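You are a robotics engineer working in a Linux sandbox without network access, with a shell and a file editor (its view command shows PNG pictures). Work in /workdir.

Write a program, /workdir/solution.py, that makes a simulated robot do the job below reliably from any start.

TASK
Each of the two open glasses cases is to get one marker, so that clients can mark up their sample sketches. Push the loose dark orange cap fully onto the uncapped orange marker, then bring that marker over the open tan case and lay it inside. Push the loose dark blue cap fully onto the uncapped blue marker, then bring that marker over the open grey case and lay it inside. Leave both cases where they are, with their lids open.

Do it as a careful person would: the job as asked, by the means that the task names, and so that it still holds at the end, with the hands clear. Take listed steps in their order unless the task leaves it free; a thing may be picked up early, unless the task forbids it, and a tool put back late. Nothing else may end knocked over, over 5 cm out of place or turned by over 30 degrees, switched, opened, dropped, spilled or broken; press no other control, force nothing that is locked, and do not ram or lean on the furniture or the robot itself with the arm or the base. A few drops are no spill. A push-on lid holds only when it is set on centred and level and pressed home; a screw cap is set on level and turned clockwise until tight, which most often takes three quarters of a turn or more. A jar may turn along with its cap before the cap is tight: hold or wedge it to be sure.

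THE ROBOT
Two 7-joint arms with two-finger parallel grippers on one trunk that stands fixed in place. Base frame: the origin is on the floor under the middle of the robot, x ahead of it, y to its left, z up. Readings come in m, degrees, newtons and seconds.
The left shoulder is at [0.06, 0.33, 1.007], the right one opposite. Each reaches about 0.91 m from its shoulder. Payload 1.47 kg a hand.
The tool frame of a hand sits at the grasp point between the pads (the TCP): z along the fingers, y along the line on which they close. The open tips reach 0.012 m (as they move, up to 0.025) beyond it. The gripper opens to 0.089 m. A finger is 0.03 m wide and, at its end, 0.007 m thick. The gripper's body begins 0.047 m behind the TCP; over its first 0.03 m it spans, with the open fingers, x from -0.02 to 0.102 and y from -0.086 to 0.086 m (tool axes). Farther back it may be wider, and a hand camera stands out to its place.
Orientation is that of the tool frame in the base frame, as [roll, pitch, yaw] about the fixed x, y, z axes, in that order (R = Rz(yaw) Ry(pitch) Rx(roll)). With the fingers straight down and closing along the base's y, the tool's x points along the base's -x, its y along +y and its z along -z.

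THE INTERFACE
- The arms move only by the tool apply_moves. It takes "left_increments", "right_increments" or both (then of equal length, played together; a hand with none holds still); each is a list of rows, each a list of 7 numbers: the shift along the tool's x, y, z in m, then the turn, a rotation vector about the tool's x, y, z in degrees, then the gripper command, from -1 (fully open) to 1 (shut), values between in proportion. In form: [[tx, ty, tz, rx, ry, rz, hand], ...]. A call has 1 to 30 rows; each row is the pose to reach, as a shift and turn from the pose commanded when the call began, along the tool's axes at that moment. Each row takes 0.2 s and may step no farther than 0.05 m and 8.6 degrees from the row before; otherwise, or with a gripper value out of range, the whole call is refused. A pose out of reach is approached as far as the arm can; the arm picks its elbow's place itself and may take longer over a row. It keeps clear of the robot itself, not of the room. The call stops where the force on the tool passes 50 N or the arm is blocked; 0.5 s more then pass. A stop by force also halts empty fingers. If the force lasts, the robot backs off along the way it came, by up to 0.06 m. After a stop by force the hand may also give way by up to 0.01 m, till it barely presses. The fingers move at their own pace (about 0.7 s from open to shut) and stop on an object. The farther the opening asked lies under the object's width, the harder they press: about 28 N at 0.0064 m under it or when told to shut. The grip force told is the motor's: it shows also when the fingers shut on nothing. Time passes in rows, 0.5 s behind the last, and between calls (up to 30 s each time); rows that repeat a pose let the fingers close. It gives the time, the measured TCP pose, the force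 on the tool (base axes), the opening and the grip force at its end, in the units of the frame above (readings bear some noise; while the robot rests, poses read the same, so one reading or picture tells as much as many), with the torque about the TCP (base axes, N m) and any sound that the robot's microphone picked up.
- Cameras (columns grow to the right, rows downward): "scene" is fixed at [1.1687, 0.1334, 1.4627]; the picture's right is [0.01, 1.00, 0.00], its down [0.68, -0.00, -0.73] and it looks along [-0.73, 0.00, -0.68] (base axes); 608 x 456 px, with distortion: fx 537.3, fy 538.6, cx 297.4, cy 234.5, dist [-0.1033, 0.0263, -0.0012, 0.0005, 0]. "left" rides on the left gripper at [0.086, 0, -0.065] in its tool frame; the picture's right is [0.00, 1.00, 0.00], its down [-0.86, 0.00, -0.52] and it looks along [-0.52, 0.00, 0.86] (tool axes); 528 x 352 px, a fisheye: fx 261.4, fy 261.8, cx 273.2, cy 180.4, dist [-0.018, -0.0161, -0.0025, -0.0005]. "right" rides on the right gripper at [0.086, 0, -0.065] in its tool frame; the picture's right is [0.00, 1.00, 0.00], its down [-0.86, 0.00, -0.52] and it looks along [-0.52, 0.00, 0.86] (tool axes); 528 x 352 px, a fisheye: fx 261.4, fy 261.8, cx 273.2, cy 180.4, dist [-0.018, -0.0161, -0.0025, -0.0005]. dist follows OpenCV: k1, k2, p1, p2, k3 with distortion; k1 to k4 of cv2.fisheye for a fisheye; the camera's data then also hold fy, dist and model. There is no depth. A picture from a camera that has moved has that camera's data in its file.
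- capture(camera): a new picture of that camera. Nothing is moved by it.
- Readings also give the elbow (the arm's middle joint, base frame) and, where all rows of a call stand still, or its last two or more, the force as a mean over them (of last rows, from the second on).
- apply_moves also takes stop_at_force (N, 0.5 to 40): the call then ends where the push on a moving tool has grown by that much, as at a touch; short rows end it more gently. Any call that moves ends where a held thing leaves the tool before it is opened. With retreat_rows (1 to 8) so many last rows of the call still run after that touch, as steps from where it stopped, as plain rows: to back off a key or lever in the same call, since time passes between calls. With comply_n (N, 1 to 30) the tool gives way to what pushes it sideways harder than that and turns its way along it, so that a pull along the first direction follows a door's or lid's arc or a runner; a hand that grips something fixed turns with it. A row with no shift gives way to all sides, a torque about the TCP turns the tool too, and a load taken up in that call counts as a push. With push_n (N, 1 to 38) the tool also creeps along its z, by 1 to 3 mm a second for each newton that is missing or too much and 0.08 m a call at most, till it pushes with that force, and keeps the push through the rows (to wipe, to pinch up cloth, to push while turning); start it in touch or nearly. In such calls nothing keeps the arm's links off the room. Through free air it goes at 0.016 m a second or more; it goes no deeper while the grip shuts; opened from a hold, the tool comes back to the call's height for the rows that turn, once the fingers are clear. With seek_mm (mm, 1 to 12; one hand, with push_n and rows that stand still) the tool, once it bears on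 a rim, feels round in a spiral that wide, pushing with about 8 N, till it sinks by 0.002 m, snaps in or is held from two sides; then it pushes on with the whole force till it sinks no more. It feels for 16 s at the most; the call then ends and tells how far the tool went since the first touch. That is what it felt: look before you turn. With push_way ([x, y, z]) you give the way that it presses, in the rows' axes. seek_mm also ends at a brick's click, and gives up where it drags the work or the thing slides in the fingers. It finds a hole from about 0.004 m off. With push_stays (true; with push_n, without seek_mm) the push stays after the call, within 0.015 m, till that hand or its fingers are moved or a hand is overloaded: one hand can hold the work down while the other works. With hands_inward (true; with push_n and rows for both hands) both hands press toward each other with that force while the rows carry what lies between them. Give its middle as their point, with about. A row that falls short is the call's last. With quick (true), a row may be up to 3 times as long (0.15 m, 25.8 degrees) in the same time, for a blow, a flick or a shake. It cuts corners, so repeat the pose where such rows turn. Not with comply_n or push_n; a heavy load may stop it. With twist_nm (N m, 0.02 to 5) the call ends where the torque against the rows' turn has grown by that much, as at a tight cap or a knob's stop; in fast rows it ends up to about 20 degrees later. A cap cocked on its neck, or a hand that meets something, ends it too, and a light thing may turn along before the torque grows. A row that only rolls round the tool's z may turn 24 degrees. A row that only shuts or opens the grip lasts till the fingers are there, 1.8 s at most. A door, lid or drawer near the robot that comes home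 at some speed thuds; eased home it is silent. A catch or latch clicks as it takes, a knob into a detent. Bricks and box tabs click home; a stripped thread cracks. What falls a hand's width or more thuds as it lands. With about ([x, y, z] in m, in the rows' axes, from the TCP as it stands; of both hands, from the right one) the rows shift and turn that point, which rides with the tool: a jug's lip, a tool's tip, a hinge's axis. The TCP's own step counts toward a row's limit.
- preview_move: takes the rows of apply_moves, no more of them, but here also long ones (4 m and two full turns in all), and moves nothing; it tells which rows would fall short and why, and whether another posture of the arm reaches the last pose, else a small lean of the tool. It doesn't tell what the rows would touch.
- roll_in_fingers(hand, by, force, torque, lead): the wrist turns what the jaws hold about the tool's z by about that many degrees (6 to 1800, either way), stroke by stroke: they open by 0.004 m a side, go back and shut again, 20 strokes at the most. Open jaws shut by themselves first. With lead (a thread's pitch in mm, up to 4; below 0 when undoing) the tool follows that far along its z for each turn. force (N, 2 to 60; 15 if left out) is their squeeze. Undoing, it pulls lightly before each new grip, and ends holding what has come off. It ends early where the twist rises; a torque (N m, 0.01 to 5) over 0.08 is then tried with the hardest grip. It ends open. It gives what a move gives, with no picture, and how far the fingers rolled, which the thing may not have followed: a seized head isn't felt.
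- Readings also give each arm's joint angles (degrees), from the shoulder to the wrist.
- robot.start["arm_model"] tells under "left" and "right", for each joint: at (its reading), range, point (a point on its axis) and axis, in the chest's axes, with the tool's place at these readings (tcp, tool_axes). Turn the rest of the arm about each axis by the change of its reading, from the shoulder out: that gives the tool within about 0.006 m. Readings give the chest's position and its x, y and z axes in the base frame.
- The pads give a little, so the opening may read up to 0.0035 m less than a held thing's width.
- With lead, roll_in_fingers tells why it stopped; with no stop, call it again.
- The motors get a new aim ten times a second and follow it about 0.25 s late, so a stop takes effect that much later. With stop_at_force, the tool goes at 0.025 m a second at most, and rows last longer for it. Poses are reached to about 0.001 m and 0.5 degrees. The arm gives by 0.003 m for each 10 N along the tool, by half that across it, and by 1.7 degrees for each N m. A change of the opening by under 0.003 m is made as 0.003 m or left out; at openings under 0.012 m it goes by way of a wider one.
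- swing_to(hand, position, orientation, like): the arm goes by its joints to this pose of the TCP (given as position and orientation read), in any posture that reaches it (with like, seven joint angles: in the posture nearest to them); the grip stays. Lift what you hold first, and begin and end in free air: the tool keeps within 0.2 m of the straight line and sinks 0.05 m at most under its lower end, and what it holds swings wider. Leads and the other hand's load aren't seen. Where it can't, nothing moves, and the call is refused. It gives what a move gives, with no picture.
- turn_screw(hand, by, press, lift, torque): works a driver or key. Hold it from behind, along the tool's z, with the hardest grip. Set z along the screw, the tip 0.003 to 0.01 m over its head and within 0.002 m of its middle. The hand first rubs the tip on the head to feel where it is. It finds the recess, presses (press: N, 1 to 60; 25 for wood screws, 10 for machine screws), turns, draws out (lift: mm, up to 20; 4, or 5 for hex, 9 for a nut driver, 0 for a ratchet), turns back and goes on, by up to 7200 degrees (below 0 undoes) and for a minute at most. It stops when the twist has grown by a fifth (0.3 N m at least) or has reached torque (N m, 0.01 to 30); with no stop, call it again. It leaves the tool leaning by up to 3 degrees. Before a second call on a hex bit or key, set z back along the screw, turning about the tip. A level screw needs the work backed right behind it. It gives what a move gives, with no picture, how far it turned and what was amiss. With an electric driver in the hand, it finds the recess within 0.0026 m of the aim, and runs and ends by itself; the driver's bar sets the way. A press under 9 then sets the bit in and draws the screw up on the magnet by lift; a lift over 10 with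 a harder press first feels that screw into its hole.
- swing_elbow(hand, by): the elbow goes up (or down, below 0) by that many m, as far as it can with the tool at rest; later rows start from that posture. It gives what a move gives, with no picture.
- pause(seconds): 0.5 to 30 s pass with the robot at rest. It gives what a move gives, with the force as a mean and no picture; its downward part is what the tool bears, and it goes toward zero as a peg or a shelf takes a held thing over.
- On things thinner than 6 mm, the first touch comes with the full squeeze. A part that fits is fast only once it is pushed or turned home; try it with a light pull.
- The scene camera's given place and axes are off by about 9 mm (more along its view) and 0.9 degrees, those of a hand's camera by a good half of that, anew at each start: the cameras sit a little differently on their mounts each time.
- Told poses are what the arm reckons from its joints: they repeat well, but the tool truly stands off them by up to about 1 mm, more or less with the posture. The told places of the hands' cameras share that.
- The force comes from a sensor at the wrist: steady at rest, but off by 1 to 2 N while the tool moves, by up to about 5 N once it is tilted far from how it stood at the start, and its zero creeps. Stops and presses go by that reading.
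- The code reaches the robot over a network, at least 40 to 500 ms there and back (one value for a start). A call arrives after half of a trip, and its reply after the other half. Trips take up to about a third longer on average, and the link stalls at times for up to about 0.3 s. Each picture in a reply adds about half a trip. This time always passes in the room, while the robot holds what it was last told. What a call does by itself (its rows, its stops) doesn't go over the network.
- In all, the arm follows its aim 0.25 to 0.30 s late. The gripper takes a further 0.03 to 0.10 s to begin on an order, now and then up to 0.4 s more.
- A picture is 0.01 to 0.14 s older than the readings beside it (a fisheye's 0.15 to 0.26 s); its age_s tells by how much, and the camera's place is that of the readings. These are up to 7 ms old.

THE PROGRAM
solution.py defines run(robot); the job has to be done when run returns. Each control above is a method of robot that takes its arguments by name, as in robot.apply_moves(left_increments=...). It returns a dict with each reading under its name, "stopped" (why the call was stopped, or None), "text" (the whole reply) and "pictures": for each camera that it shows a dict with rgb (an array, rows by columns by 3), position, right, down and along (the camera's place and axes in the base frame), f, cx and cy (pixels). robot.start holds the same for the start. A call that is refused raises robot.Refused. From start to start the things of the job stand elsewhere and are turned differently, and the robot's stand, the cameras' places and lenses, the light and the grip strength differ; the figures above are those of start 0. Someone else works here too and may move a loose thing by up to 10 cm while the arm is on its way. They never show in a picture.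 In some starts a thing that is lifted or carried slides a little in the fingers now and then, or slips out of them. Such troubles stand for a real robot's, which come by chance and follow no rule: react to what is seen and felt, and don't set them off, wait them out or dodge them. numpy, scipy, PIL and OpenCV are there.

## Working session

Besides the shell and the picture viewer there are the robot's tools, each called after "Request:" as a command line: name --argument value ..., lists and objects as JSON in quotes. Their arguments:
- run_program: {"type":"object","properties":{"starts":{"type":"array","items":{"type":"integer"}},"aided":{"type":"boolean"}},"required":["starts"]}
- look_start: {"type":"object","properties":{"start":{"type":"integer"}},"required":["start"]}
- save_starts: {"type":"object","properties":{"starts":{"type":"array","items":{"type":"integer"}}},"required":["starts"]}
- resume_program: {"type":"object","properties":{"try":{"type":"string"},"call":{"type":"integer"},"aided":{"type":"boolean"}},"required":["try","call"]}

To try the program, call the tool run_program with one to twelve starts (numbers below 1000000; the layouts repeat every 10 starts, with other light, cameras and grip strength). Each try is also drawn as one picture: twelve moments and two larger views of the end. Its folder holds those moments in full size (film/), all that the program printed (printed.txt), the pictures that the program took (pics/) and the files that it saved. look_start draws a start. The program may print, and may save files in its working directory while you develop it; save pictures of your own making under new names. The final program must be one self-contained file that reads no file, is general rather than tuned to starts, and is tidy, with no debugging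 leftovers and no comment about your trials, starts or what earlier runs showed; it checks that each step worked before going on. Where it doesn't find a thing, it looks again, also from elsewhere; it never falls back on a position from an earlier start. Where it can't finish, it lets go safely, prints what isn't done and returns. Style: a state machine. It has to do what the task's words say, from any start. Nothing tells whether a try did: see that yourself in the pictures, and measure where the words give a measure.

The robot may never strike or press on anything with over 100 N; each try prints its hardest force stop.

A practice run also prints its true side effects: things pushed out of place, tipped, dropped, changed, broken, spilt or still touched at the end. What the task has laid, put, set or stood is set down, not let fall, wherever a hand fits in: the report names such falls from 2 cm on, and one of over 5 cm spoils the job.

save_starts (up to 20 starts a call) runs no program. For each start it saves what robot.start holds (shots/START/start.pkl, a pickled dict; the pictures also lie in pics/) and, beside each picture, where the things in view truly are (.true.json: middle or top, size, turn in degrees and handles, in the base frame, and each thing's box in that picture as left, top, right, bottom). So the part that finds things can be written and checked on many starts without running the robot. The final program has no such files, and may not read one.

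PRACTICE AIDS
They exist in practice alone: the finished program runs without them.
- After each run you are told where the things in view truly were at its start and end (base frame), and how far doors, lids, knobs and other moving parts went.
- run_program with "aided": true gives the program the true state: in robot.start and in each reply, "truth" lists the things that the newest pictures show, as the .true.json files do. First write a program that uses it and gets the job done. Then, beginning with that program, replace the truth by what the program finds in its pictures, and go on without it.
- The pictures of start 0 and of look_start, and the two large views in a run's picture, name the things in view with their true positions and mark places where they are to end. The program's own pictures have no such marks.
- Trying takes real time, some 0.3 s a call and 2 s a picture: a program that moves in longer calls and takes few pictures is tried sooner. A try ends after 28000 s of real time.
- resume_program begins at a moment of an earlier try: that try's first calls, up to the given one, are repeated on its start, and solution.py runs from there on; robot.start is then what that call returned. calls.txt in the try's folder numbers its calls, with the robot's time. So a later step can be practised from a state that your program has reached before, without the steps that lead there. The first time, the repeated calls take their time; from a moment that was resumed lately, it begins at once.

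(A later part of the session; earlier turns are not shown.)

```bash
cd /workdir && cat src/00_head.py src/10_geom.py src/20_shapes.py src/30_arms.py
```

```text
"""Cap the orange and the blue marker and lay each one in its glasses case.

A state machine. The hand cameras calibrate themselves on the table's grain, find
the things by colour and fit their outlines. A marker is laid across the table, its
cap is tipped over, lined up with the nib and slid on, and the two shut hands squeeze
the pair till the cap snaps home. Then the marker is tilted into its case. Every
state checks its result, and the next one is picked from what is seen and felt.
"""

import itertools
from collections import Counter
from copy import copy
from dataclasses import dataclass, replace
from functools import lru_cache

import cv2
import numpy as np
from scipy.spatial.transform import Rotation

JOBS = (("orange", "tan"), ("blue", "grey"))

# The table's height is taken as built unless the cameras find it off by more than this.
TABLE_HEIGHT, TABLE_DOUBT = 0.75, 0.003

# The part of the table that is searched, and the size of a cell in maps of it.
MAP_LOW, MAP_HIGH, MAP_STEP = np.array([0.25, -0.60]), np.array([0.88, 0.60]), 0.003

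# Pictures are scaled so that the table's wood has this colour.
WOOD = np.array([154.0, 91.0, 39.0])
PAINTS = ("orange", "dark orange", "blue", "dark blue", "white", "lining")

# How the inside of an edge differs from its outside; PLAIN edges have like colours on both sides.
REDDER, COOLER, LIGHTER, PLAIN = range(4)

# Edges are sought in brightness and, weighted more, in two colour differences.
TONE_AXES = np.array([[0.33, 0.33, 0.33], [1.0, -1.0, 0.0], [0.0, 0.8, -0.8]], np.float32).T
EDGE_CONTRAST, FIT_STIFFNESS, SIGHT = 0.5, 1.8, 0.42

# Blur makes a marker look this many pixels wider on either side.
BLOOM = 0.7

# How far a fit may move a thing (along, aside, degrees), and what its share of matching edges means.
FOLLOW_LEEWAY = (0.005, 0.004, 6)
SEARCH_LEEWAY = {"case": (0.014, 0.010, 7), "marker": (0.022, 0.005, 4), "cap": (0.006, 0.005, 14)}
ABSENT, LIKELY, SURE = 0.35, 0.45, 0.72
FOUND = {"case": 0.58, "marker": 0.58, "cap": 0.58}

# Sizes in metres. Profiles are (distance along the axis, radius).
RADIUS = 0.0076
MARKER_LENGTH, SHOULDER, CAP_LENGTH = 0.150, 0.119, 0.039
BAND = (0.0355, 0.050)
BARREL = ((0.0, 0.0064), (BAND[0], RADIUS), (SHOULDER, RADIUS))
NIB = ((SHOULDER, 0.0052), (0.136, 0.0052), (0.142, 0.0028), (MARKER_LENGTH, 0.0014))
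CAP = ((0.0, RADIUS), (CAP_LENGTH, 0.0062))
LENGTH = {"marker": MARKER_LENGTH, "cap": CAP_LENGTH, "capped": SHOULDER + CAP_LENGTH}

# The stretch of a part's axis that nothing else can share, and rough heights of the ends of a propped marker.
CORE = {"marker": (0.01, 0.11), "cap": (0.033, 0.04), "capped": (0.01, 0.149)}
PROPS = ((0.0, 0.022), (0.022, 0.0), (0.02, 0.02))

CASE_INNER, CASE_OUTER = (0.080, 0.035), (0.0835, 0.0385)
CASE_FLOOR, CASE_RIM, CASE_CORNER = 0.002, 0.022, 0.012
LID_ANGLE, LID_DEPTH = 100.0, 0.022

FULL_OPENING, FINGER_HALF, FINGER_THICK = 0.0887, 0.015, 0.007
FINGER_CORE = (0.0, 0.048, -0.01)
FINGER_EDGES = (((0.0140, 0.0470, 0.0113), (0.0143, 0.0499, 0.0115)), ((0.0100, 0.0451, 0.0117), (-0.012, 0.0451, 0.0117)),
                ((-0.0148, 0.0449, 0.009), (-0.0148, 0.0448, -0.022)), ((0.0153, 0.0518, 0.0100), (0.0153, 0.0518, -0.002)))
UPPER_ARM, FOREARM, FOREARM_SKEW, WRIST_BACK, WRIST_ASIDE = 0.298, 0.351, 0.222, 0.247, 0.076
MAX_STRETCH, MAX_WRIST_ROLL, LEAST_WRIST_FOLD = 0.635, 150.0, 14.0
RELEASE_OPENING, LEAST_GRIP, MOST_FALL = 0.026, 0.009, 0.006

# The cap is held this far from its mouth, is set down this far before the nib, and slides on to these depths.
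CAP_GRIP, LINE_UP_GAP = 0.024, 0.008
ENTRY_DEPTH, CATCH_DEPTH, LOOSE_DEPTH = 0.007, 0.012, 0.0295

# The shut hands start this far from the marker's ends; the cost of each turn of a hand to it.
PUSH_GAP, MOST_PUSH = 0.004, 40.0
PUSH_SPINS = {180: 0.0, 0: 0.5, 90: 1.0, -90: 1.0}

# Poses of the left hand for the first look (x, y, z, yaw, pitch); the right one mirrors them.
SURVEY_POSES = ((0.56, 0.22, 0.97, -90, 0), (0.53, 0.21, 1.00, -10, 28), (0.60, 0.14, 0.92, 10, 0))

# Offsets of the cap (aside, up) to try in turn, should its rim catch on the neck.
PROBES = ((0.0, 0.0), (0.0008, 0.0004), (-0.0008, 0.0004), (0.0, 0.001))

# How often a state may be entered for one marker.
VISITS = {"search": 16, "take": 36, "set_down": 26, "shove": 5, "slip_on": 10, "press_home": 10, "lay": 10, "decide": 160}

# With every so many setbacks the marker is taken to another place for capping.
SETBACKS_IN_PLACE = 4
# ---------------------------------------------------------------- geometry

UP = np.array([0.0, 0.0, 1.0])
HANDS = ("left", "right")
OTHER = {"left": "right", "right": "left"}
OUTWARD = {"left": 1.0, "right": -1.0}


def unit(v):
    v = np.asarray(v, float)
    return v / max(np.linalg.norm(v), 1e-12)


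def cross(a, b):
    return np.array([a[1] * b[2] - a[2] * b[1], a[2] * b[0] - a[0] * b[2], a[0] * b[1] - a[1] * b[0]])


def turn(vector):
    """Rotation matrix of a rotation vector given in degrees."""
    return Rotation.from_rotvec(np.asarray(vector, float), degrees=True).as_matrix()


def turn_vector(matrix):
    return Rotation.from_matrix(matrix).as_rotvec(degrees=True)


def pose(position, axes=None):
    matrix = np.eye(4)
    matrix[:3, 3] = position
    if axes is not None:
        matrix[:3, :3] = axes
    return matrix


def twisted(twist):
    """The pose given by a shift and a rotation vector in radians."""
    return pose(twist[:3], Rotation.from_rotvec(twist[3:6]).as_matrix())


def inverse(matrix):
    return pose(-matrix[:3, :3].T @ matrix[:3, 3], matrix[:3, :3].T)


def apply(matrix, points):
    return points @ matrix[:3, :3].T + matrix[:3, 3]


def shifted(matrix, shift):
    return pose(matrix[:3, 3] + shift, matrix[:3, :3])


def strides(shifts, step=0.009):
    """Shifts a step apart that lead from none through the given ones."""
    return [a + (b - a) * k / count for a, b in zip([0 * UP, *shifts], shifts)
            for count in [int(np.ceil(np.linalg.norm(b - a) / step))] for k in range(1, count + 1)]


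def axes_from(z, x):
    """Axes with the given z, and x as near as possible to the given one."""
    z = unit(z)
    x = np.asarray(x, float) - z * np.dot(x, z)
    if np.linalg.norm(x) < 1e-6:
        x = cross(z, np.eye(3)[np.argmin(abs(z))])
    x = unit(x)
    return np.array([x, cross(z, x), z]).T


def heading(degrees):
    return np.array([np.cos(np.radians(degrees)), np.sin(np.radians(degrees)), 0.0])


def bearing(v):
    return np.degrees(np.arctan2(v[1], v[0]))


def angle_between(a, b):
    return np.degrees(np.arctan2(np.linalg.norm(cross(a, b)), np.dot(a, b)))


def wrap(degrees):
    return (degrees + 180.0) % 360.0 - 180.0


def hand_axes(yaw, pitch=0.0, roll=0.0):
    """Fingers down, camera toward the heading yaw; pitch swings the fingers that way."""
    return axes_from(-UP, heading(yaw)) @ turn([0, pitch, 0]) @ turn([roll, 0, 0])


def lean_and_yaw(axes):
    """Split a tool orientation into a lean from the vertical and a yaw."""
    lean = unit(cross(-UP, axes[:, 2])) * angle_between(-UP, axes[:, 2])
    return lean, bearing(turn(-lean) @ axes[:, 0])


# ---------------------------------------------------------------- shapes

@dataclass
class Box:
    frame: np.ndarray
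    half: np.ndarray

    @staticmethod
    def spanning(x, y, z):
        ends = np.sort([x, y, z], axis=1)
        return Box(pose(ends.mean(1)), np.diff(ends, axis=1)[:, 0] / 2)

    def moved(self, matrix):
        return Box(matrix @ self.frame, self.half)

    def distance(self, points):
        over = abs((points - self.frame[:3, 3]) @ self.frame[:3, :3]) - self.half
        return np.linalg.norm(np.maximum(over, 0), axis=-1) + np.minimum(over.max(-1), 0)

    def surface(self, spacing):
        ticks = [np.linspace(-h, h, int(np.ceil(2 * h / spacing)) + 1) for h in self.half]
        grid = np.stack(np.meshgrid(*ticks, indexing="ij"), -1).reshape(-1, 3)
        return apply(self.frame, grid[(abs(grid) > self.half - 1e-9).any(1)])

    def hides(self, eye, points, margin=0.0):
        """Which of the points lie behind the box, seen from the eye."""
        start = (eye - self.frame[:3, 3]) @ self.frame[:3, :3]
        way = (points - eye) @ self.frame[:3, :3] + 1e-12
        a, b = (-self.half - margin - start) / way, (self.half + margin - start) / way
        enter, leave = np.minimum(a, b).max(-1), np.maximum(a, b).min(-1)
        return (enter < leave) & (enter < 1) & (enter > 0)


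def clearance(points, boxes):
    """Least distance of the points from the boxes, told up to 5 cm."""
    low, high, least = points.min(0), points.max(0), 0.05
    for box in boxes:
        centre, extent = box.frame[:3, 3], abs(box.frame[:3, :3]) @ box.half + least
        if (centre + extent > low).all() and (centre - extent < high).all():
            near = points[(abs(points - centre) < extent).all(1)]
            if len(near):
                least = min(least, box.distance(near).min())
    return least


def fingertip(opening):
    """How far the fingertips reach beyond the TCP."""
    return float(np.interp(opening, (0.0, 0.015, 0.03, 0.05, 0.07, FULL_OPENING),
                           (0.0243, 0.0253, 0.025, 0.0228, 0.0186, 0.0121)))


def finger_boxes(opening):
    inner, tip = opening / 2, fingertip(opening)
    steps = ((FINGER_HALF, 0.0, FINGER_THICK, 0.0, 0.060),
             (0.011, 0.004, 0.014, 0.007, 0.060),
             (0.017, 0.004, 0.024, 0.040, 0.075))
    return [Box.spanning((-x, x), (side * (inner + y0), side * (inner + y1)), (tip - z0, tip - z1))
            for side in (1, -1) for x, y0, y1, z0, z1 in steps]


def gripper_boxes(opening):
    """Fingers, links and body, in the tool frame."""
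    links = 0.043 + opening / 2
    return finger_boxes(opening) + [
        Box.spanning((-0.014, 0.014), (-links, links), (-0.090, fingertip(opening) - 0.062)),
        Box.spanning((-0.024, 0.024), (-0.050, 0.050), (-0.077, -0.047))]


def hand_boxes(opening):
    """The gripper with its wrist and its camera."""
    return gripper_boxes(opening) + [
        Box.spanning((-0.055, 0.040), (-0.053, 0.053), (-0.150, -0.077)),
        Box.spanning((-0.048, 0.048), (-0.048, 0.048), (-0.290, -0.150)),
        Box.spanning((0.068, 0.106), (-0.018, 0.018), (-0.095, -0.050)),
        Box.spanning((0.030, 0.085), (-0.010, 0.010), (-0.150, -0.085))]


@lru_cache(maxsize=None)
def hand_points(millimetres):
    return np.vstack([box.surface(0.006 if box.half.min() < 0.012 else 0.012)
                      for box in hand_boxes(millimetres / 1000)])


@dataclass
class Part:
    """A marker, a cap or a capped marker. The frame's z runs from the rear or the mouth."""
    kind: str
    colour: str
    frame: np.ndarray

    @staticmethod
    def around(kind, colour, middle, axis):
        return Part(kind, colour, pose(middle - unit(axis) * LENGTH[kind] / 2, axes_from(axis, UP)))

    @property
    def axis(self):
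        return self.frame[:3, 2]

    @property
    def length(self):
        return LENGTH[self.kind]

    @property
    def middle(self):
        return self.at(self.length / 2)

    @property
    def upright(self):
        return abs(self.axis[2]) > 0.9

    def at(self, station):
        return self.frame[:3, 3] + np.multiply.outer(station, self.axis)

    def moved(self, matrix):
        return replace(self, frame=matrix @ self.frame)

    def reversed(self):
        return Part.around(self.kind, self.colour, self.middle, -self.axis)

    def profile(self):
        if self.kind == "cap":
            return np.array(CAP)
        front = NIB if self.kind == "marker" else [(SHOULDER + s, r) for s, r in CAP]
        return np.array([*BARREL, *front])

    def boxes(self):
        pieces = [(RADIUS, 0, SHOULDER), (NIB[0][1], SHOULDER, self.length)] if self.kind == "marker" else [(RADIUS, 0, self.length)]
        return [Box.spanning((-0.9 * r, 0.9 * r), (-0.9 * r, 0.9 * r), ends).moved(self.frame) for r, *ends in pieces]

    def points(self):
        stations = np.linspace(0, self.length, int(self.length / 0.005) + 1)
        radii = np.interp(stations, *self.profile().T)
        ring = np.array([heading(a) for a in range(0, 360, 45)])
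        return apply(self.frame, (radii[:, None, None] * ring + np.outer(stations, UP)[:, None]).reshape(-1, 3))


@dataclass
class Case:
    """An open case. Its frame lies on the table: x along it, y toward the lid."""
    colour: str
    frame: np.ndarray

    @property
    def middle(self):
        return self.frame[:3, 3]

    @property
    def lid_frame(self):
        """The lid's own frame: that of the tray, mirrored in the rim and swung open."""
        hinge = np.array([0, CASE_OUTER[1], CASE_RIM])
        swing = pose(hinge, turn([-LID_ANGLE, 0, 0])) @ pose(-hinge)
        return self.frame @ swing @ pose([0, 0, CASE_RIM])

    def moved(self, matrix):
        return replace(self, frame=matrix @ self.frame)

    def lid_box(self):
        a, b = CASE_OUTER
        return Box.spanning((-a, a), (-b, b), (0, LID_DEPTH)).moved(self.lid_frame)

    def boxes(self):
        """The walls of tray and lid, and the lid's back."""
        (a, b), (inner_a, inner_b), height = CASE_OUTER, CASE_INNER, (0, CASE_RIM)
        walls = [Box.spanning(x, y, height) for k in (1, -1)
                 for x, y in (((-a, a), (k * inner_b, k * b)), ((k * inner_a, k * a), (-b, b)))]
        back, lid = Box.spanning((-a, a), (-b, b), (LID_DEPTH / 2, LID_DEPTH)), self.lid_frame
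        return [wall.moved(self.frame) for wall in walls] + [box.moved(lid) for box in (*walls, back)]

    def covers(self, point, margin=0.0):
        return bool((abs(apply(inverse(self.frame), point)[:2]) < np.add(CASE_INNER, margin)).all())


def displacement(before, after):
    """The least motion that takes one believed pose of a thing to another."""
    if isinstance(before, Case):
        return after.frame @ inverse(before.frame)
    swing = turn(unit(cross(before.axis, after.axis)) * angle_between(before.axis, after.axis))
    return pose(after.middle, swing) @ pose(-before.middle)


def separation(before, after):
    """How far the ends of a thing are apart in two believed poses."""
    ends = np.outer((-1, 1), [CASE_INNER[0], 0, 0]) if isinstance(before, Case) else np.outer((0, before.length), UP)
    return np.linalg.norm(apply(before.frame, ends) - apply(after.frame, ends), axis=1).max()


def centred(part):
    """A part, in tool axes, as the closing pads leave it: midway between them."""
    flat = np.array([1.0, 0.0, 1.0])
    axis = unit(part.axis * flat)
    return replace(part, frame=pose(part.middle * flat - axis * part.length / 2, axes_from(axis, [0, 1, 0])))


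def lies_in(part, case):
    ends = part.at(np.array([0.0, part.length]))
    low = ends[:, 2].max() < case.middle[2] + CASE_FLOOR + RADIUS + 0.007
    return low and all(case.covers(end, 0.003) for end in ends)


def cap_on(marker, depth):
    """The marker's cap, in line with it, with the nib this deep inside."""
    return Part("cap", marker.colour, pose(marker.at(MARKER_LENGTH - depth), marker.frame[:3, :3]))


def depth_in(marker, cap):
    """How deep the nib is in the cap; None unless the two are about in line."""
    offset = cap.at(0.0) - marker.at(MARKER_LENGTH)
    depth = -offset @ marker.axis
    aside, angle = (0.003, 10) if depth > 0 else (0.008, 25)
    if np.linalg.norm(cross(offset, marker.axis)) < aside and angle_between(marker.axis, cap.axis) < angle:
        return depth
    return None


def cap_side(marker):
    """The hand toward which the nib points."""
    return "left" if marker.axis[1] > 0 else "right"
# ---------------------------------------------------------------- arms

class Arms:
    """The robot's controls in terms of absolute tool poses."""

    def __init__(self, robot):
        self.robot = robot
        self.reading = robot.start
        self.opening = {hand: robot.start[hand + "_width"] for hand in HANDS}
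        self.shoulder, self.roll_sign = {}, {}
        chest = np.array(robot.start["chest position"])
        for hand in HANDS:
            model = robot.start["arm_model"][hand]
            self.shoulder[hand] = chest + model["point"][1]
            self.roll_sign[hand] = -np.sign(np.dot(model["axis"][6], model["tool_axes"][2]))

    def tool(self, hand):
        axes = Rotation.from_euler("xyz", self.reading[hand + "_orientation"], degrees=True)
        return pose(self.reading[hand + "_position"], axes.as_matrix())

    def width(self, hand):
        return self.reading[hand + "_width"]

    def force(self, hand):
        return np.array(self.reading[hand + "_wrist_force"])

    def posture(self, hand, tool):
        """With the elbow up: the shoulder's distance from the wrist, and the wrist's three angles."""
        z = tool[:3, 2]
        flange = tool[:3, 3] - WRIST_BACK * z - self.shoulder[hand]
        forearm = unit(flange)
        for _ in range(3):
            wrist = flange - WRIST_ASIDE * unit(forearm - z * (forearm @ z))
            stretch = np.linalg.norm(wrist)
            bend = np.arccos(np.clip((stretch ** 2 + FOREARM ** 2 - UPPER_ARM ** 2) / (2 * stretch * FOREARM), -1, 1))
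            dip = bend + FOREARM_SKEW - np.arcsin(wrist[2] / stretch)
            ahead = heading(bearing(wrist))
            forearm = ahead * np.cos(dip) - UP * np.sin(dip)
        side, hinge = cross(UP, ahead), cross(forearm, z)
        return (stretch, np.degrees(np.arctan2(hinge @ cross(forearm, side), hinge @ side)),
                angle_between(forearm, z), np.degrees(np.arctan2(hinge @ tool[:3, 0], -hinge @ tool[:3, 1])))

    def wrist_roll(self, hand, tool):
        return self.posture(hand, tool)[3]

    def line(self, hand, start, end, step=0.03, roll_now=None):
        """Poses from start to end, eased, yawing the way that the last joint allows."""
        lean0, yaw0 = lean_and_yaw(start[:3, :3])
        lean1, yaw1 = lean_and_yaw(end[:3, :3])
        roll0 = self.wrist_roll(hand, start)
        if roll_now is not None:
            roll0 = roll_now + wrap(roll0 - roll_now)
        spin = wrap(yaw1 - yaw0)
        if abs(spin) > 20:
            spin += 360 * round((self.wrist_roll(hand, end) - roll0 - spin) / 360)
        shift = end[:3, 3] - start[:3, 3]
        degrees = abs(spin) + np.linalg.norm(lean1 - lean0)
        count = int(max(np.linalg.norm(shift) / step, degrees / 6.2)) + 1
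        poses = []
        for k in range(1, count + 1):
            t = k / count - 0.3 * np.sin(2 * np.pi * k / count) / (2 * np.pi)
            axes = turn(lean0 + t * (lean1 - lean0)) @ hand_axes(yaw0 + t * spin)
            poses.append(pose(start[:3, 3] + t * shift, axes))
        return poses

    def path(self, hand, targets, step=0.03):
        """Poses from where the hand is through the targets."""
        here, poses = self.tool(hand), []
        roll_now = self.roll_sign[hand] * self.reading[hand + "_joint angles"][6]
        for target in targets:
            poses += self.line(hand, here, target, step, roll_now)
            here, roll_now = target, None
        return poses

    def rows(self, hand, poses):
        base = inverse(self.tool(hand))
        grip = float(np.clip(1 - 2 * self.opening[hand] / FULL_OPENING, -1, 1))
        rows, last = [], np.zeros(3)
        for step in (base @ p for p in poses):
            short = turn_vector(step[:3, :3])
            last = min((short, short - 360 * unit(short)), key=lambda v: np.linalg.norm(v - last))
            rows.append([*map(float, step[:3, 3]), *map(float, last), grip])
        return rows

    def play(self, paths, rest=2, **options):
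        """Run the hands along their poses; False if a call was stopped."""
        count = max(len(p) for p in paths.values()) + rest
        paths = {hand: p + p[-1:] * (count - len(p)) for hand, p in paths.items()}
        size = int(np.ceil(count / np.ceil(count / 21)))
        for first in range(0, count, size):
            rows = {hand + "_increments": self.rows(hand, p[first:first + size])
                    for hand, p in paths.items()}
            self.reading = self.robot.apply_moves(**rows, **options)
            if self.reading["stopped"]:
                return False
        return True

    def move(self, hand, *targets, step=0.03, **options):
        return self.play({hand: self.path(hand, targets, step)}, **options)

    def nudge(self, hand, shift, step=0.005, **options):
        return self.move(hand, shifted(self.tool(hand), shift), step=step, **options)

    def trim(self, hand, target):
        """Take out what is left of the error at a pose just reached."""
        for _ in range(2):
            error = inverse(target) @ self.tool(hand)
            if np.linalg.norm(error[:3, 3]) < 0.0005 and np.linalg.norm(turn_vector(error[:3, :3])) < 0.35:
                break
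            self.move(hand, target, step=0.005)

    def set_opening(self, hand, opening):
        self.opening[hand] = opening
        self.play({hand: [self.tool(hand)]}, rest=3)

    def raise_elbow(self, hand):
        """Undo the elbow's drift to the side; the tool stays where it is."""
        if abs(self.reading[hand + "_joint angles"][2]) > 40:
            try:
                self.reading = self.robot.swing_elbow(hand=hand, by=0.2)
            except self.robot.Refused:
                pass

    def rest(self, seconds=0.5):
        self.reading = self.robot.pause(seconds=seconds)

    def can_reach(self, hand, poses):
        """Ask the robot whether the hand can follow these poses from where it is."""
        stride = int(np.ceil(len(poses) / 30))
        rows = self.rows(hand, poses[::-stride][::-1])
        try:
            reply = self.robot.preview_move(**{hand + "_increments": rows})
        except self.robot.Refused:
            return False
        return "would fall short" not in reply["text"]

    def picture(self, camera):
        return self.robot.capture(camera=camera)["pictures"][camera]
```

```bash
cd /workdir && cat src/70_machine.py
```

```text
# ---------------------------------------------------------------- the job

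class Machine:
    """Each state is a method that does one step, checks it and returns the next state."""

    def __init__(self, robot):
        self.arms, self.world = Arms(robot), World()
        self.eyes = Eyes(self.arms, self.world)
        self.planner = Planner(self.arms, self.world)
        self.done, self.skipped = set(), set()
        self.visits = Counter()
        self.hand, self.target, self.choosy = HANDS[0], None, False

    def run(self):
        state = self.survey
        while state:
            self.visits[self.job, state.__name__] += 1
            if self.visits[self.job, state.__name__] > VISITS.get(state.__name__, np.inf):
                state = self.give_up
            state = self.step(state)
        self.report()

    def step(self, state):
        """Run one state; if it breaks off, go on from what is known."""
        try:
            return state()
        except Exception as error:
            print(f"The step {state.__name__} broke off: {error!r}")
            return None if state in (self.survey, self.finish) else self.setback()

    def setback(self):
        """Note that a step has failed, so that the next try is planned differently."""
        self.planner.setbacks += 1
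        return self.decide

    # ---- the job in hand

    @property
    def job(self):
        return next((job for job in JOBS if job[0] not in self.done | self.skipped), None)

    @property
    def case(self):
        return self.world.cases.get(self.job[1])

    @property
    def marker(self):
        return self.world.loose.get((self.job[0], "marker"))

    @property
    def cap(self):
        return self.world.loose.get((self.job[0], "cap"))

    def wants(self, part):
        return self.job is not None and part.colour == self.job[0]

    def missing(self):
        """Keys of the things that the job needs and whose place isn't known."""
        return [key for key in self.world.unheld() if key[0] in self.job and not self.world.thing(key)]

    # ---- moves that several states use

    def observe(self, *hands):
        self.eyes.update([self.eyes.look(hand) for hand in hands])

    def rise(self, *hands):
        self.arms.play({hand: self.arms.path(hand, [shifted(self.arms.tool(hand), UP * 0.045)], 0.01) for hand in hands})

    def travel(self, hand, target):
        """Go to the target by a clear way; False if there's none, or if the load is lost."""
        self.arms.raise_elbow(hand)
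        for _ in range(2):
            way = self.planner.route(hand, target)
            if way is None:
                return False
            self.arms.move(hand, *way, step=0.016 if self.world.held[hand] else 0.03)
            if not self.grips_hold():
                return False
            if np.linalg.norm(self.arms.tool(hand)[:3, 3] - target[:3, 3]) < 0.004:
                return True
        return False

    def grips_hold(self):
        """False, with the belief put right, if a held thing has left the fingers."""
        lost = [hand for hand in HANDS if self.world.held[hand] and self.arms.width(hand) < LEAST_GRIP]
        for hand in lost:
            part, self.world.held[hand] = self.world.held[hand].moved(self.arms.tool(hand)), None
            self.world.last_seen[World.key(part)] = part.middle
            print(f"The {' '.join(World.key(part))} slipped out of the {hand} hand.")
            self.arms.rest(2.0)
        return not lost

    def park(self, hand, busy=None):
        """Get the hand up and aside, and away from the point where the other one will be busy."""
        def aside(spot):
            return (OUTWARD[hand] * spot[1] > 0.28 and spot[2] > self.world.table + 0.12
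                    and (busy is None or OUTWARD[hand] * (spot[1] - busy[1]) > 0.2))

        if aside(self.arms.tool(hand)[:3, 3]):
            return True
        for y, x in itertools.product((0.32, 0.40, 0.48, 0.56), self.world.centre[0] + np.array([-0.03, 0.05, -0.1, 0.12])):
            target = pose([x, OUTWARD[hand] * y, self.world.table + 0.16], hand_axes(0))
            if aside(target[:3, 3]) and self.planner.effort(hand, target) < 1 and self.travel(hand, target):
                return True
        return False

    def pinch(self, hand, key, suits):
        """Hover over a loose part, look again, go down and shut the fingers; the grasp if it holds."""
        self.park(OTHER[hand], self.world.loose[key].middle)
        believed = self.world.loose[key]
        for grasp in itertools.islice(self.planner.grasps(hand, believed, suits), 0, 40, 4):
            if self.arms.opening[hand] != grasp.opening:
                self.arms.set_opening(hand, grasp.opening)
            if self.travel(hand, grasp.hover):
                break
        else:
            self.setback()
            return None
        self.observe(hand)
        part = self.world.loose.get(key)
        if not part or separation(believed, part) > 0.003:
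            return None
        target = displacement(believed, part) @ grasp.pose
        self.arms.move(hand, shifted(grasp.hover, target[:3, 3] - grasp.pose[:3, 3]))
        arrived = self.arms.move(hand, target, step=0.005, stop_at_force=7)
        if arrived or np.linalg.norm(self.arms.tool(hand)[:3, 3] - target[:3, 3]) < 0.0025:
            if arrived:
                self.arms.trim(hand, target)
            else:
                self.arms.nudge(hand, UP * 0.0008)
            self.observe(hand)
            if key in self.world.loose and separation(part, self.world.loose[key]) < 0.004:
                self.arms.set_opening(hand, 0.0)
                if LEAST_GRIP < self.arms.width(hand) < 2 * RADIUS + 0.003:
                    self.world.held[hand] = centred(self.world.forget(key).moved(inverse(self.arms.tool(hand))))
                    self.done.discard(key[0])
                    return grasp
                print(f"The {hand} hand missed the {' '.join(key)}.")
                self.arms.set_opening(hand, grasp.opening)
        self.arms.move(hand, grasp.hover, step=0.012)
        self.observe(hand)
        if key in self.world.loose and separation(part, self.world.loose[key]) < 0.01:
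            self.setback()
        return None

    def let_go(self, hand):
        part = self.world.held[hand].moved(self.arms.tool(hand))
        self.arms.set_opening(hand, RELEASE_OPENING)
        self.world.held[hand] = None
        self.world.place(World.key(part), self.world.resting(part))

    def lookouts(self, around):
        """Hands and poses from which to look over the table, first around a given point."""
        spots = [] if around is None else [(around[0], around[1], 0.17), (around[0], around[1], 0.27)]
        x = self.world.centre[0]
        spots += [(x + dx, y, 0.25) for dx in (-0.03, 0.12) for y in (0.0, 0.18, -0.18, 0.40, -0.40)]
        for x, y, height in spots:
            spot = np.array([x, y, self.world.table + height])
            for hand in self.planner.nearest(spot):
                ahead = bearing(spot - self.arms.shoulder[hand])
                targets = [pose(spot - heading(ahead) * back, hand_axes(ahead, pitch))
                           for back, pitch in ((0.04, 20), (0.08, 30), (0.14, 35))]
                target = next((t for t in targets if self.planner.effort(hand, t) < 1.5), None)
                if target is not None:
                    yield hand, target
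                    break

    # ---- states

    def survey(self):
        """Look over the table with both hands; calibrate the cameras and find the things."""
        views = [self.eyes.view(hand, self.arms.robot.start["pictures"][hand]) for hand in HANDS]
        for x, y, z, yaw, pitch in SURVEY_POSES:
            paths = {hand: self.arms.path(hand, [pose([x, y * OUTWARD[hand], z], hand_axes(yaw * OUTWARD[hand], pitch))])
                     for hand in HANDS}
            self.arms.play(paths, rest=3)
            views += [self.eyes.look(hand) for hand in HANDS]
        self.eyes.calibrate(views)
        self.eyes.update(views)
        self.eyes.map_table(views)
        middles = [part.middle for part in self.world.loose.values()]
        self.world.centre = np.mean(middles or [self.arms.tool(hand)[:3, 3] for hand in HANDS], axis=0)
        return self.decide

    def decide(self):
        """Pick the next step from what is held and what lies where."""
        self.grips_hold()
        for hand, part in self.world.held.items():
            if part:
                self.hand = hand
                return self.lay if part.kind == "capped" and self.wants(part) and self.case else self.set_down
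        if self.job is None:
            return self.finish
        if self.missing():
            return self.search
        marker, cap = self.marker, self.cap
        if marker.kind == "capped":
            return self.fetch(marker, self.planner.nearest(self.case.middle))
        depth = depth_in(marker, cap)
        if self.planner.setbacks % SETBACKS_IN_PLACE == SETBACKS_IN_PLACE - 1:
            self.setback()
        elif depth is not None and depth > CATCH_DEPTH:
            if self.planner.best_pushers(marker, MARKER_LENGTH + CAP_LENGTH - depth):
                return self.press_home
        elif self.planner.workable(marker):
            if depth is not None and depth > -2.5 * LINE_UP_GAP:
                return self.slip_on
            return self.fetch(cap, [cap_side(marker), OTHER[cap_side(marker)]])
        return self.fetch(marker, self.planner.nearest(self.case.middle))

    def fetch(self, part, hands):
        """Choose how to get at a part: to take it, to take a neighbour away first, or to push it clear."""
        for choosy, hand in itertools.product((True, False), hands[::-1] if self.planner.setbacks % 2 else hands):
            if next(self.planner.grasps(hand, part, choosy and self.planner.foresight(hand, part)), None):
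                self.hand, self.target, self.choosy = hand, World.key(part), choosy
                return self.take
        if part.kind == "capped" and lies_in(part, self.case):
            return self.confirm
        for key, other in self.world.loose.items():
            near = other is not part and clearance(part.points(), other.boxes()) < 0.05
            if near and self.planner.supposing(other).can_take(part):
                for hand in self.planner.nearest(other.middle):
                    if next(self.planner.grasps(hand, other), None):
                        self.hand, self.target, self.choosy = hand, key, False
                        return self.take
        self.target = World.key(part)
        return self.shove

    def search(self):
        """Look again, from more places, for whatever the job lacks."""
        for hand, target in self.lookouts(self.world.last_seen.get(self.missing()[0])):
            self.park(OTHER[hand], target[:3, 3])
            if self.travel(hand, target):
                if self.arms.width(hand) < 0.06:
                    self.arms.set_opening(hand, FULL_OPENING)
                self.observe(hand)
            if not self.missing():
                break
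        return self.decide

    def take(self):
        """Pinch a loose part and lift it."""
        hand, part = self.hand, self.world.loose[self.target]
        grasp = self.pinch(hand, self.target, self.choosy and self.planner.foresight(hand, part))
        if grasp:
            carry = self.arms.tool(hand) @ inverse(grasp.pose)
            self.arms.move(hand, *(carry @ p for p in grasp.lift), step=0.012)
        return self.decide

    def shove(self):
        """Push a part that can't be pinched along the table, with the shut fingers."""
        part = self.world.loose[self.target]
        for hand, start, end in itertools.islice(self.planner.shoves(part), 0, 12, 3):
            self.park(OTHER[hand], part.middle)
            self.arms.set_opening(hand, RELEASE_OPENING)
            if self.travel(hand, shifted(start, UP * 0.03)):
                self.observe(hand)
                if self.target in self.world.loose and separation(part, self.world.loose[self.target]) < 0.003:
                    self.arms.set_opening(hand, 0.0)
                    self.arms.move(hand, start, end, step=0.004, stop_at_force=5)
                    self.rise(hand)
                    self.arms.set_opening(hand, RELEASE_OPENING)
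                    self.observe(hand)
                return self.decide
        self.world.forget(self.target)
        return self.setback()

    def set_down(self):
        """Put the held part on the table; a cap is laid on its side."""
        hand = self.hand
        self.eyes.check_grip(hand)
        for tool in itertools.islice(self.planner.set_downs(hand, self.wants(self.world.held[hand])), 8):
            self.park(OTHER[hand], tool[:3, 3])
            if self.travel(hand, shifted(tool, UP * 0.02)):
                self.eyes.check_grip(hand)
                if self.arms.move(hand, shifted(tool, UP * 0.009), step=0.004, stop_at_force=5):
                    self.arms.move(hand, tool, step=0.002, stop_at_force=4)
                if self.grips_hold():
                    self.let_go(hand)
                    self.rise(hand)
                    self.observe(hand)
            if not self.world.held[hand]:
                return self.decide
        return self.setback()

    def slip_on(self):
        """Pinch the cap where it lies before the nib and slide it on along the table."""
        marker, cap, hand = self.marker, self.cap, cap_side(self.marker)

        def suits(tool):
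            station = (apply(tool, UP * fingertip(2 * RADIUS)) - cap.at(0.0)) @ cap.axis
            return abs(station - CAP_GRIP) < 0.004 and self.planner.stroke_is_clear(hand, tool, marker, 0.002)

        if not self.pinch(hand, World.key(cap), suits):
            return self.decide
        level = self.arms.tool(hand)[2, 3]
        for offset in PROBES:
            depths = (-0.004, ENTRY_DEPTH, CATCH_DEPTH + 0.004)
            stuck = next((depth for depth in depths if not self.slide(hand, level, depth, *offset)), None)
            if stuck is None:
                self.slide(hand, level, LOOSE_DEPTH, *offset)
            elif stuck == ENTRY_DEPTH and self.at_nib(hand):
                # The nib is too thin to catch on the rim: it has met the cap's closed end.
                self.eyes.turn_round(hand)
                self.arms.nudge(hand, self.marker.axis * LINE_UP_GAP)
            if stuck is None or not self.at_nib(hand):
                break
        if self.world.held[hand]:
            self.let_go(hand)
        self.rise(hand)
        self.observe(hand)
        return self.decide

    def at_nib(self, hand):
        """Whether the hand holds the cap with its mouth at the marker's nib."""
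        if not (self.marker and self.world.held[hand]):
            return False
        return separation(self.world.held[hand].moved(self.arms.tool(hand)), cap_on(self.marker, 0.0)) < 0.03

    def slide(self, hand, level, depth, aside, up):
        """Move the held cap along the table till the nib is this deep in it; False if the marker gives way."""
        if not self.at_nib(hand):
            return False
        marker, cap = self.marker, self.world.held[hand].moved(self.arms.tool(hand))
        mouth = marker.at(MARKER_LENGTH - depth) + cross(UP, marker.axis) * aside
        swing = turn(UP * wrap(bearing(marker.axis) - bearing(cap.axis)))
        target = pose(mouth, swing) @ pose(-cap.at(0.0)) @ self.arms.tool(hand)
        target[2, 3] = level + 0.0002 + up
        self.arms.move(hand, target, step=0.003)
        self.arms.trim(hand, target)
        if not self.grips_hold():
            return False
        self.observe(hand)
        return bool(self.marker) and separation(marker, self.marker) < 0.004

    def press_home(self):
        """Squeeze the marker end to end between the shut hands till the cap snaps on."""
        marker, cap = self.marker, self.cap
        length = MARKER_LENGTH + CAP_LENGTH - depth_in(marker, cap)
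        tools = self.planner.best_pushers(marker, length)
        self.park(OTHER[cap_side(marker)], marker.middle)
        for hand in (cap_side(marker), OTHER[cap_side(marker)]):
            if self.arms.opening[hand] != RELEASE_OPENING:
                self.arms.set_opening(hand, RELEASE_OPENING)
            if not self.travel(hand, shifted(tools[hand], UP * 0.03)):
                return self.setback()
        self.observe(*HANDS)
        if self.missing() or max(separation(marker, self.marker), separation(cap, self.cap)) > 0.003:
            return self.decide
        for hand in HANDS:
            self.arms.set_opening(hand, 0.0)
        seated = (all(self.arms.move(hand, tools[hand], step=0.004, stop_at_force=6) for hand in HANDS)
                  and self.squeeze(-np.sign(marker.axis[1]) * marker.axis, length + 2 * PUSH_GAP - LENGTH["capped"]))
        if seated:
            middle = self.marker.at(length / 2)
            self.world.forget(World.key(cap))
            self.world.capped.add(cap.colour)
            self.world.place(World.key(marker), Part.around("capped", marker.colour, middle, marker.axis))
            self.planner.setbacks = 0
        self.rise(*HANDS)
        for hand in HANDS:
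            self.arms.set_opening(hand, RELEASE_OPENING)
        self.observe(*HANDS)
        return self.decide if seated else self.setback()

    def squeeze(self, way, slack):
        """Push harder step by step; True if the cap snaps, or has gone all the way under the most force."""
        def close_in(step):
            self.arms.play({hand: self.arms.path(hand, [shifted(self.arms.tool(hand), way * OUTWARD[hand] * step)], 0.002)
                            for hand in HANDS})
            span = (self.arms.tool("right") - self.arms.tool("left"))[:3, 3] @ way
            return np.array([-span, (self.arms.force("right") - self.arms.force("left")) @ way / 2])

        start = close_in(0.0)
        seated, closed, push = False, 0.0, 0.0
        for _ in range(40):
            closed, push = close_in(0.002 if push < MOST_PUSH - 4 else 0.001) - start
            snapped = "snap" in self.arms.reading.get("heard", "")
            if snapped or push > MOST_PUSH or closed > slack + 0.015 or self.arms.reading["stopped"]:
                seated = snapped or (push > MOST_PUSH and abs(closed - slack) < 0.006)
                break
        tight = closed
        for _ in range(10):
            closed, push = close_in(-0.002 - max(push, 0) / 3000) - start
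            if closed < tight - 0.006:
                break
        return seated

    def lay(self):
        """Bring the capped marker over its case, look, and lay it inside."""
        hand, start = self.hand, None
        self.park(OTHER[hand], self.case.middle)
        self.eyes.check_grip(hand)
        for _ in range(4):
            believed, load = self.case, self.world.held[hand]
            for laying in itertools.islice(self.planner.layings(hand, believed, start), 0, 24, 3):
                if self.travel(hand, laying.hover):
                    break
                if not self.world.held[hand]:
                    return self.decide
            else:
                self.setback()
                return self.set_down
            view = self.eyes.look(hand)
            self.eyes.regrip(hand, view)
            self.eyes.update([view])
            if not self.case:
                return self.decide
            start = self.arms.tool(hand)
            if separation(believed, self.case) < 0.004 and separation(load, self.world.held[hand]) < 0.004:
                break
        laying = next(self.planner.layings(hand, self.case, start), None)
        if laying is None or not self.travel(hand, laying.steps[0]):
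            return self.setback() if self.world.held[hand] else self.decide
        self.arms.move(hand, *laying.steps[1:], step=0.004, stop_at_force=6)
        if not self.grips_hold():
            self.arms.move(hand, laying.leave, step=0.012)
            return self.decide
        if self.arms.tool(hand)[2, 3] > laying.steps[-1][2, 3] + 0.004:
            self.arms.move(hand, laying.hover, step=0.01)
            return self.setback()
        self.let_go(hand)
        self.arms.move(hand, laying.leave, step=0.012)
        self.observe(hand)
        return self.confirm

    def confirm(self):
        """See that the capped marker lies on the floor of its case."""
        if self.missing():
            self.search()
        if not self.missing() and lies_in(self.marker, self.case):
            self.done.add(self.job[0])
            self.planner.setbacks = 0
        return self.decide

    def give_up(self):
        """Leave the job in hand and go on with the next."""
        if self.job is None:
            return self.finish
        self.skipped.add(self.job[0])
        self.planner.setbacks = 0
        return self.decide

    def finish(self):
        """Let go of what is still held, take the hands away and tell how it went."""
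        for hand in HANDS:
            if self.world.held[hand]:
                body = apply(self.arms.tool(hand), self.planner.body(2 * RADIUS, self.world.held[hand]))
                self.arms.nudge(hand, UP * (self.world.table - body[:, 2].min()), stop_at_force=3)
                self.let_go(hand)
                self.rise(hand)
        for hand in HANDS:
            self.park(hand)
        return None

    def report(self):
        for colour, case in JOBS:
            if colour not in self.done:
                print(f"Not done: the {colour} marker does not lie capped in the {case} case.")
        if len(self.done) == len(JOBS):
            print("Both markers are capped and lie in their cases.")


def run(robot):
    Machine(robot).run()
```

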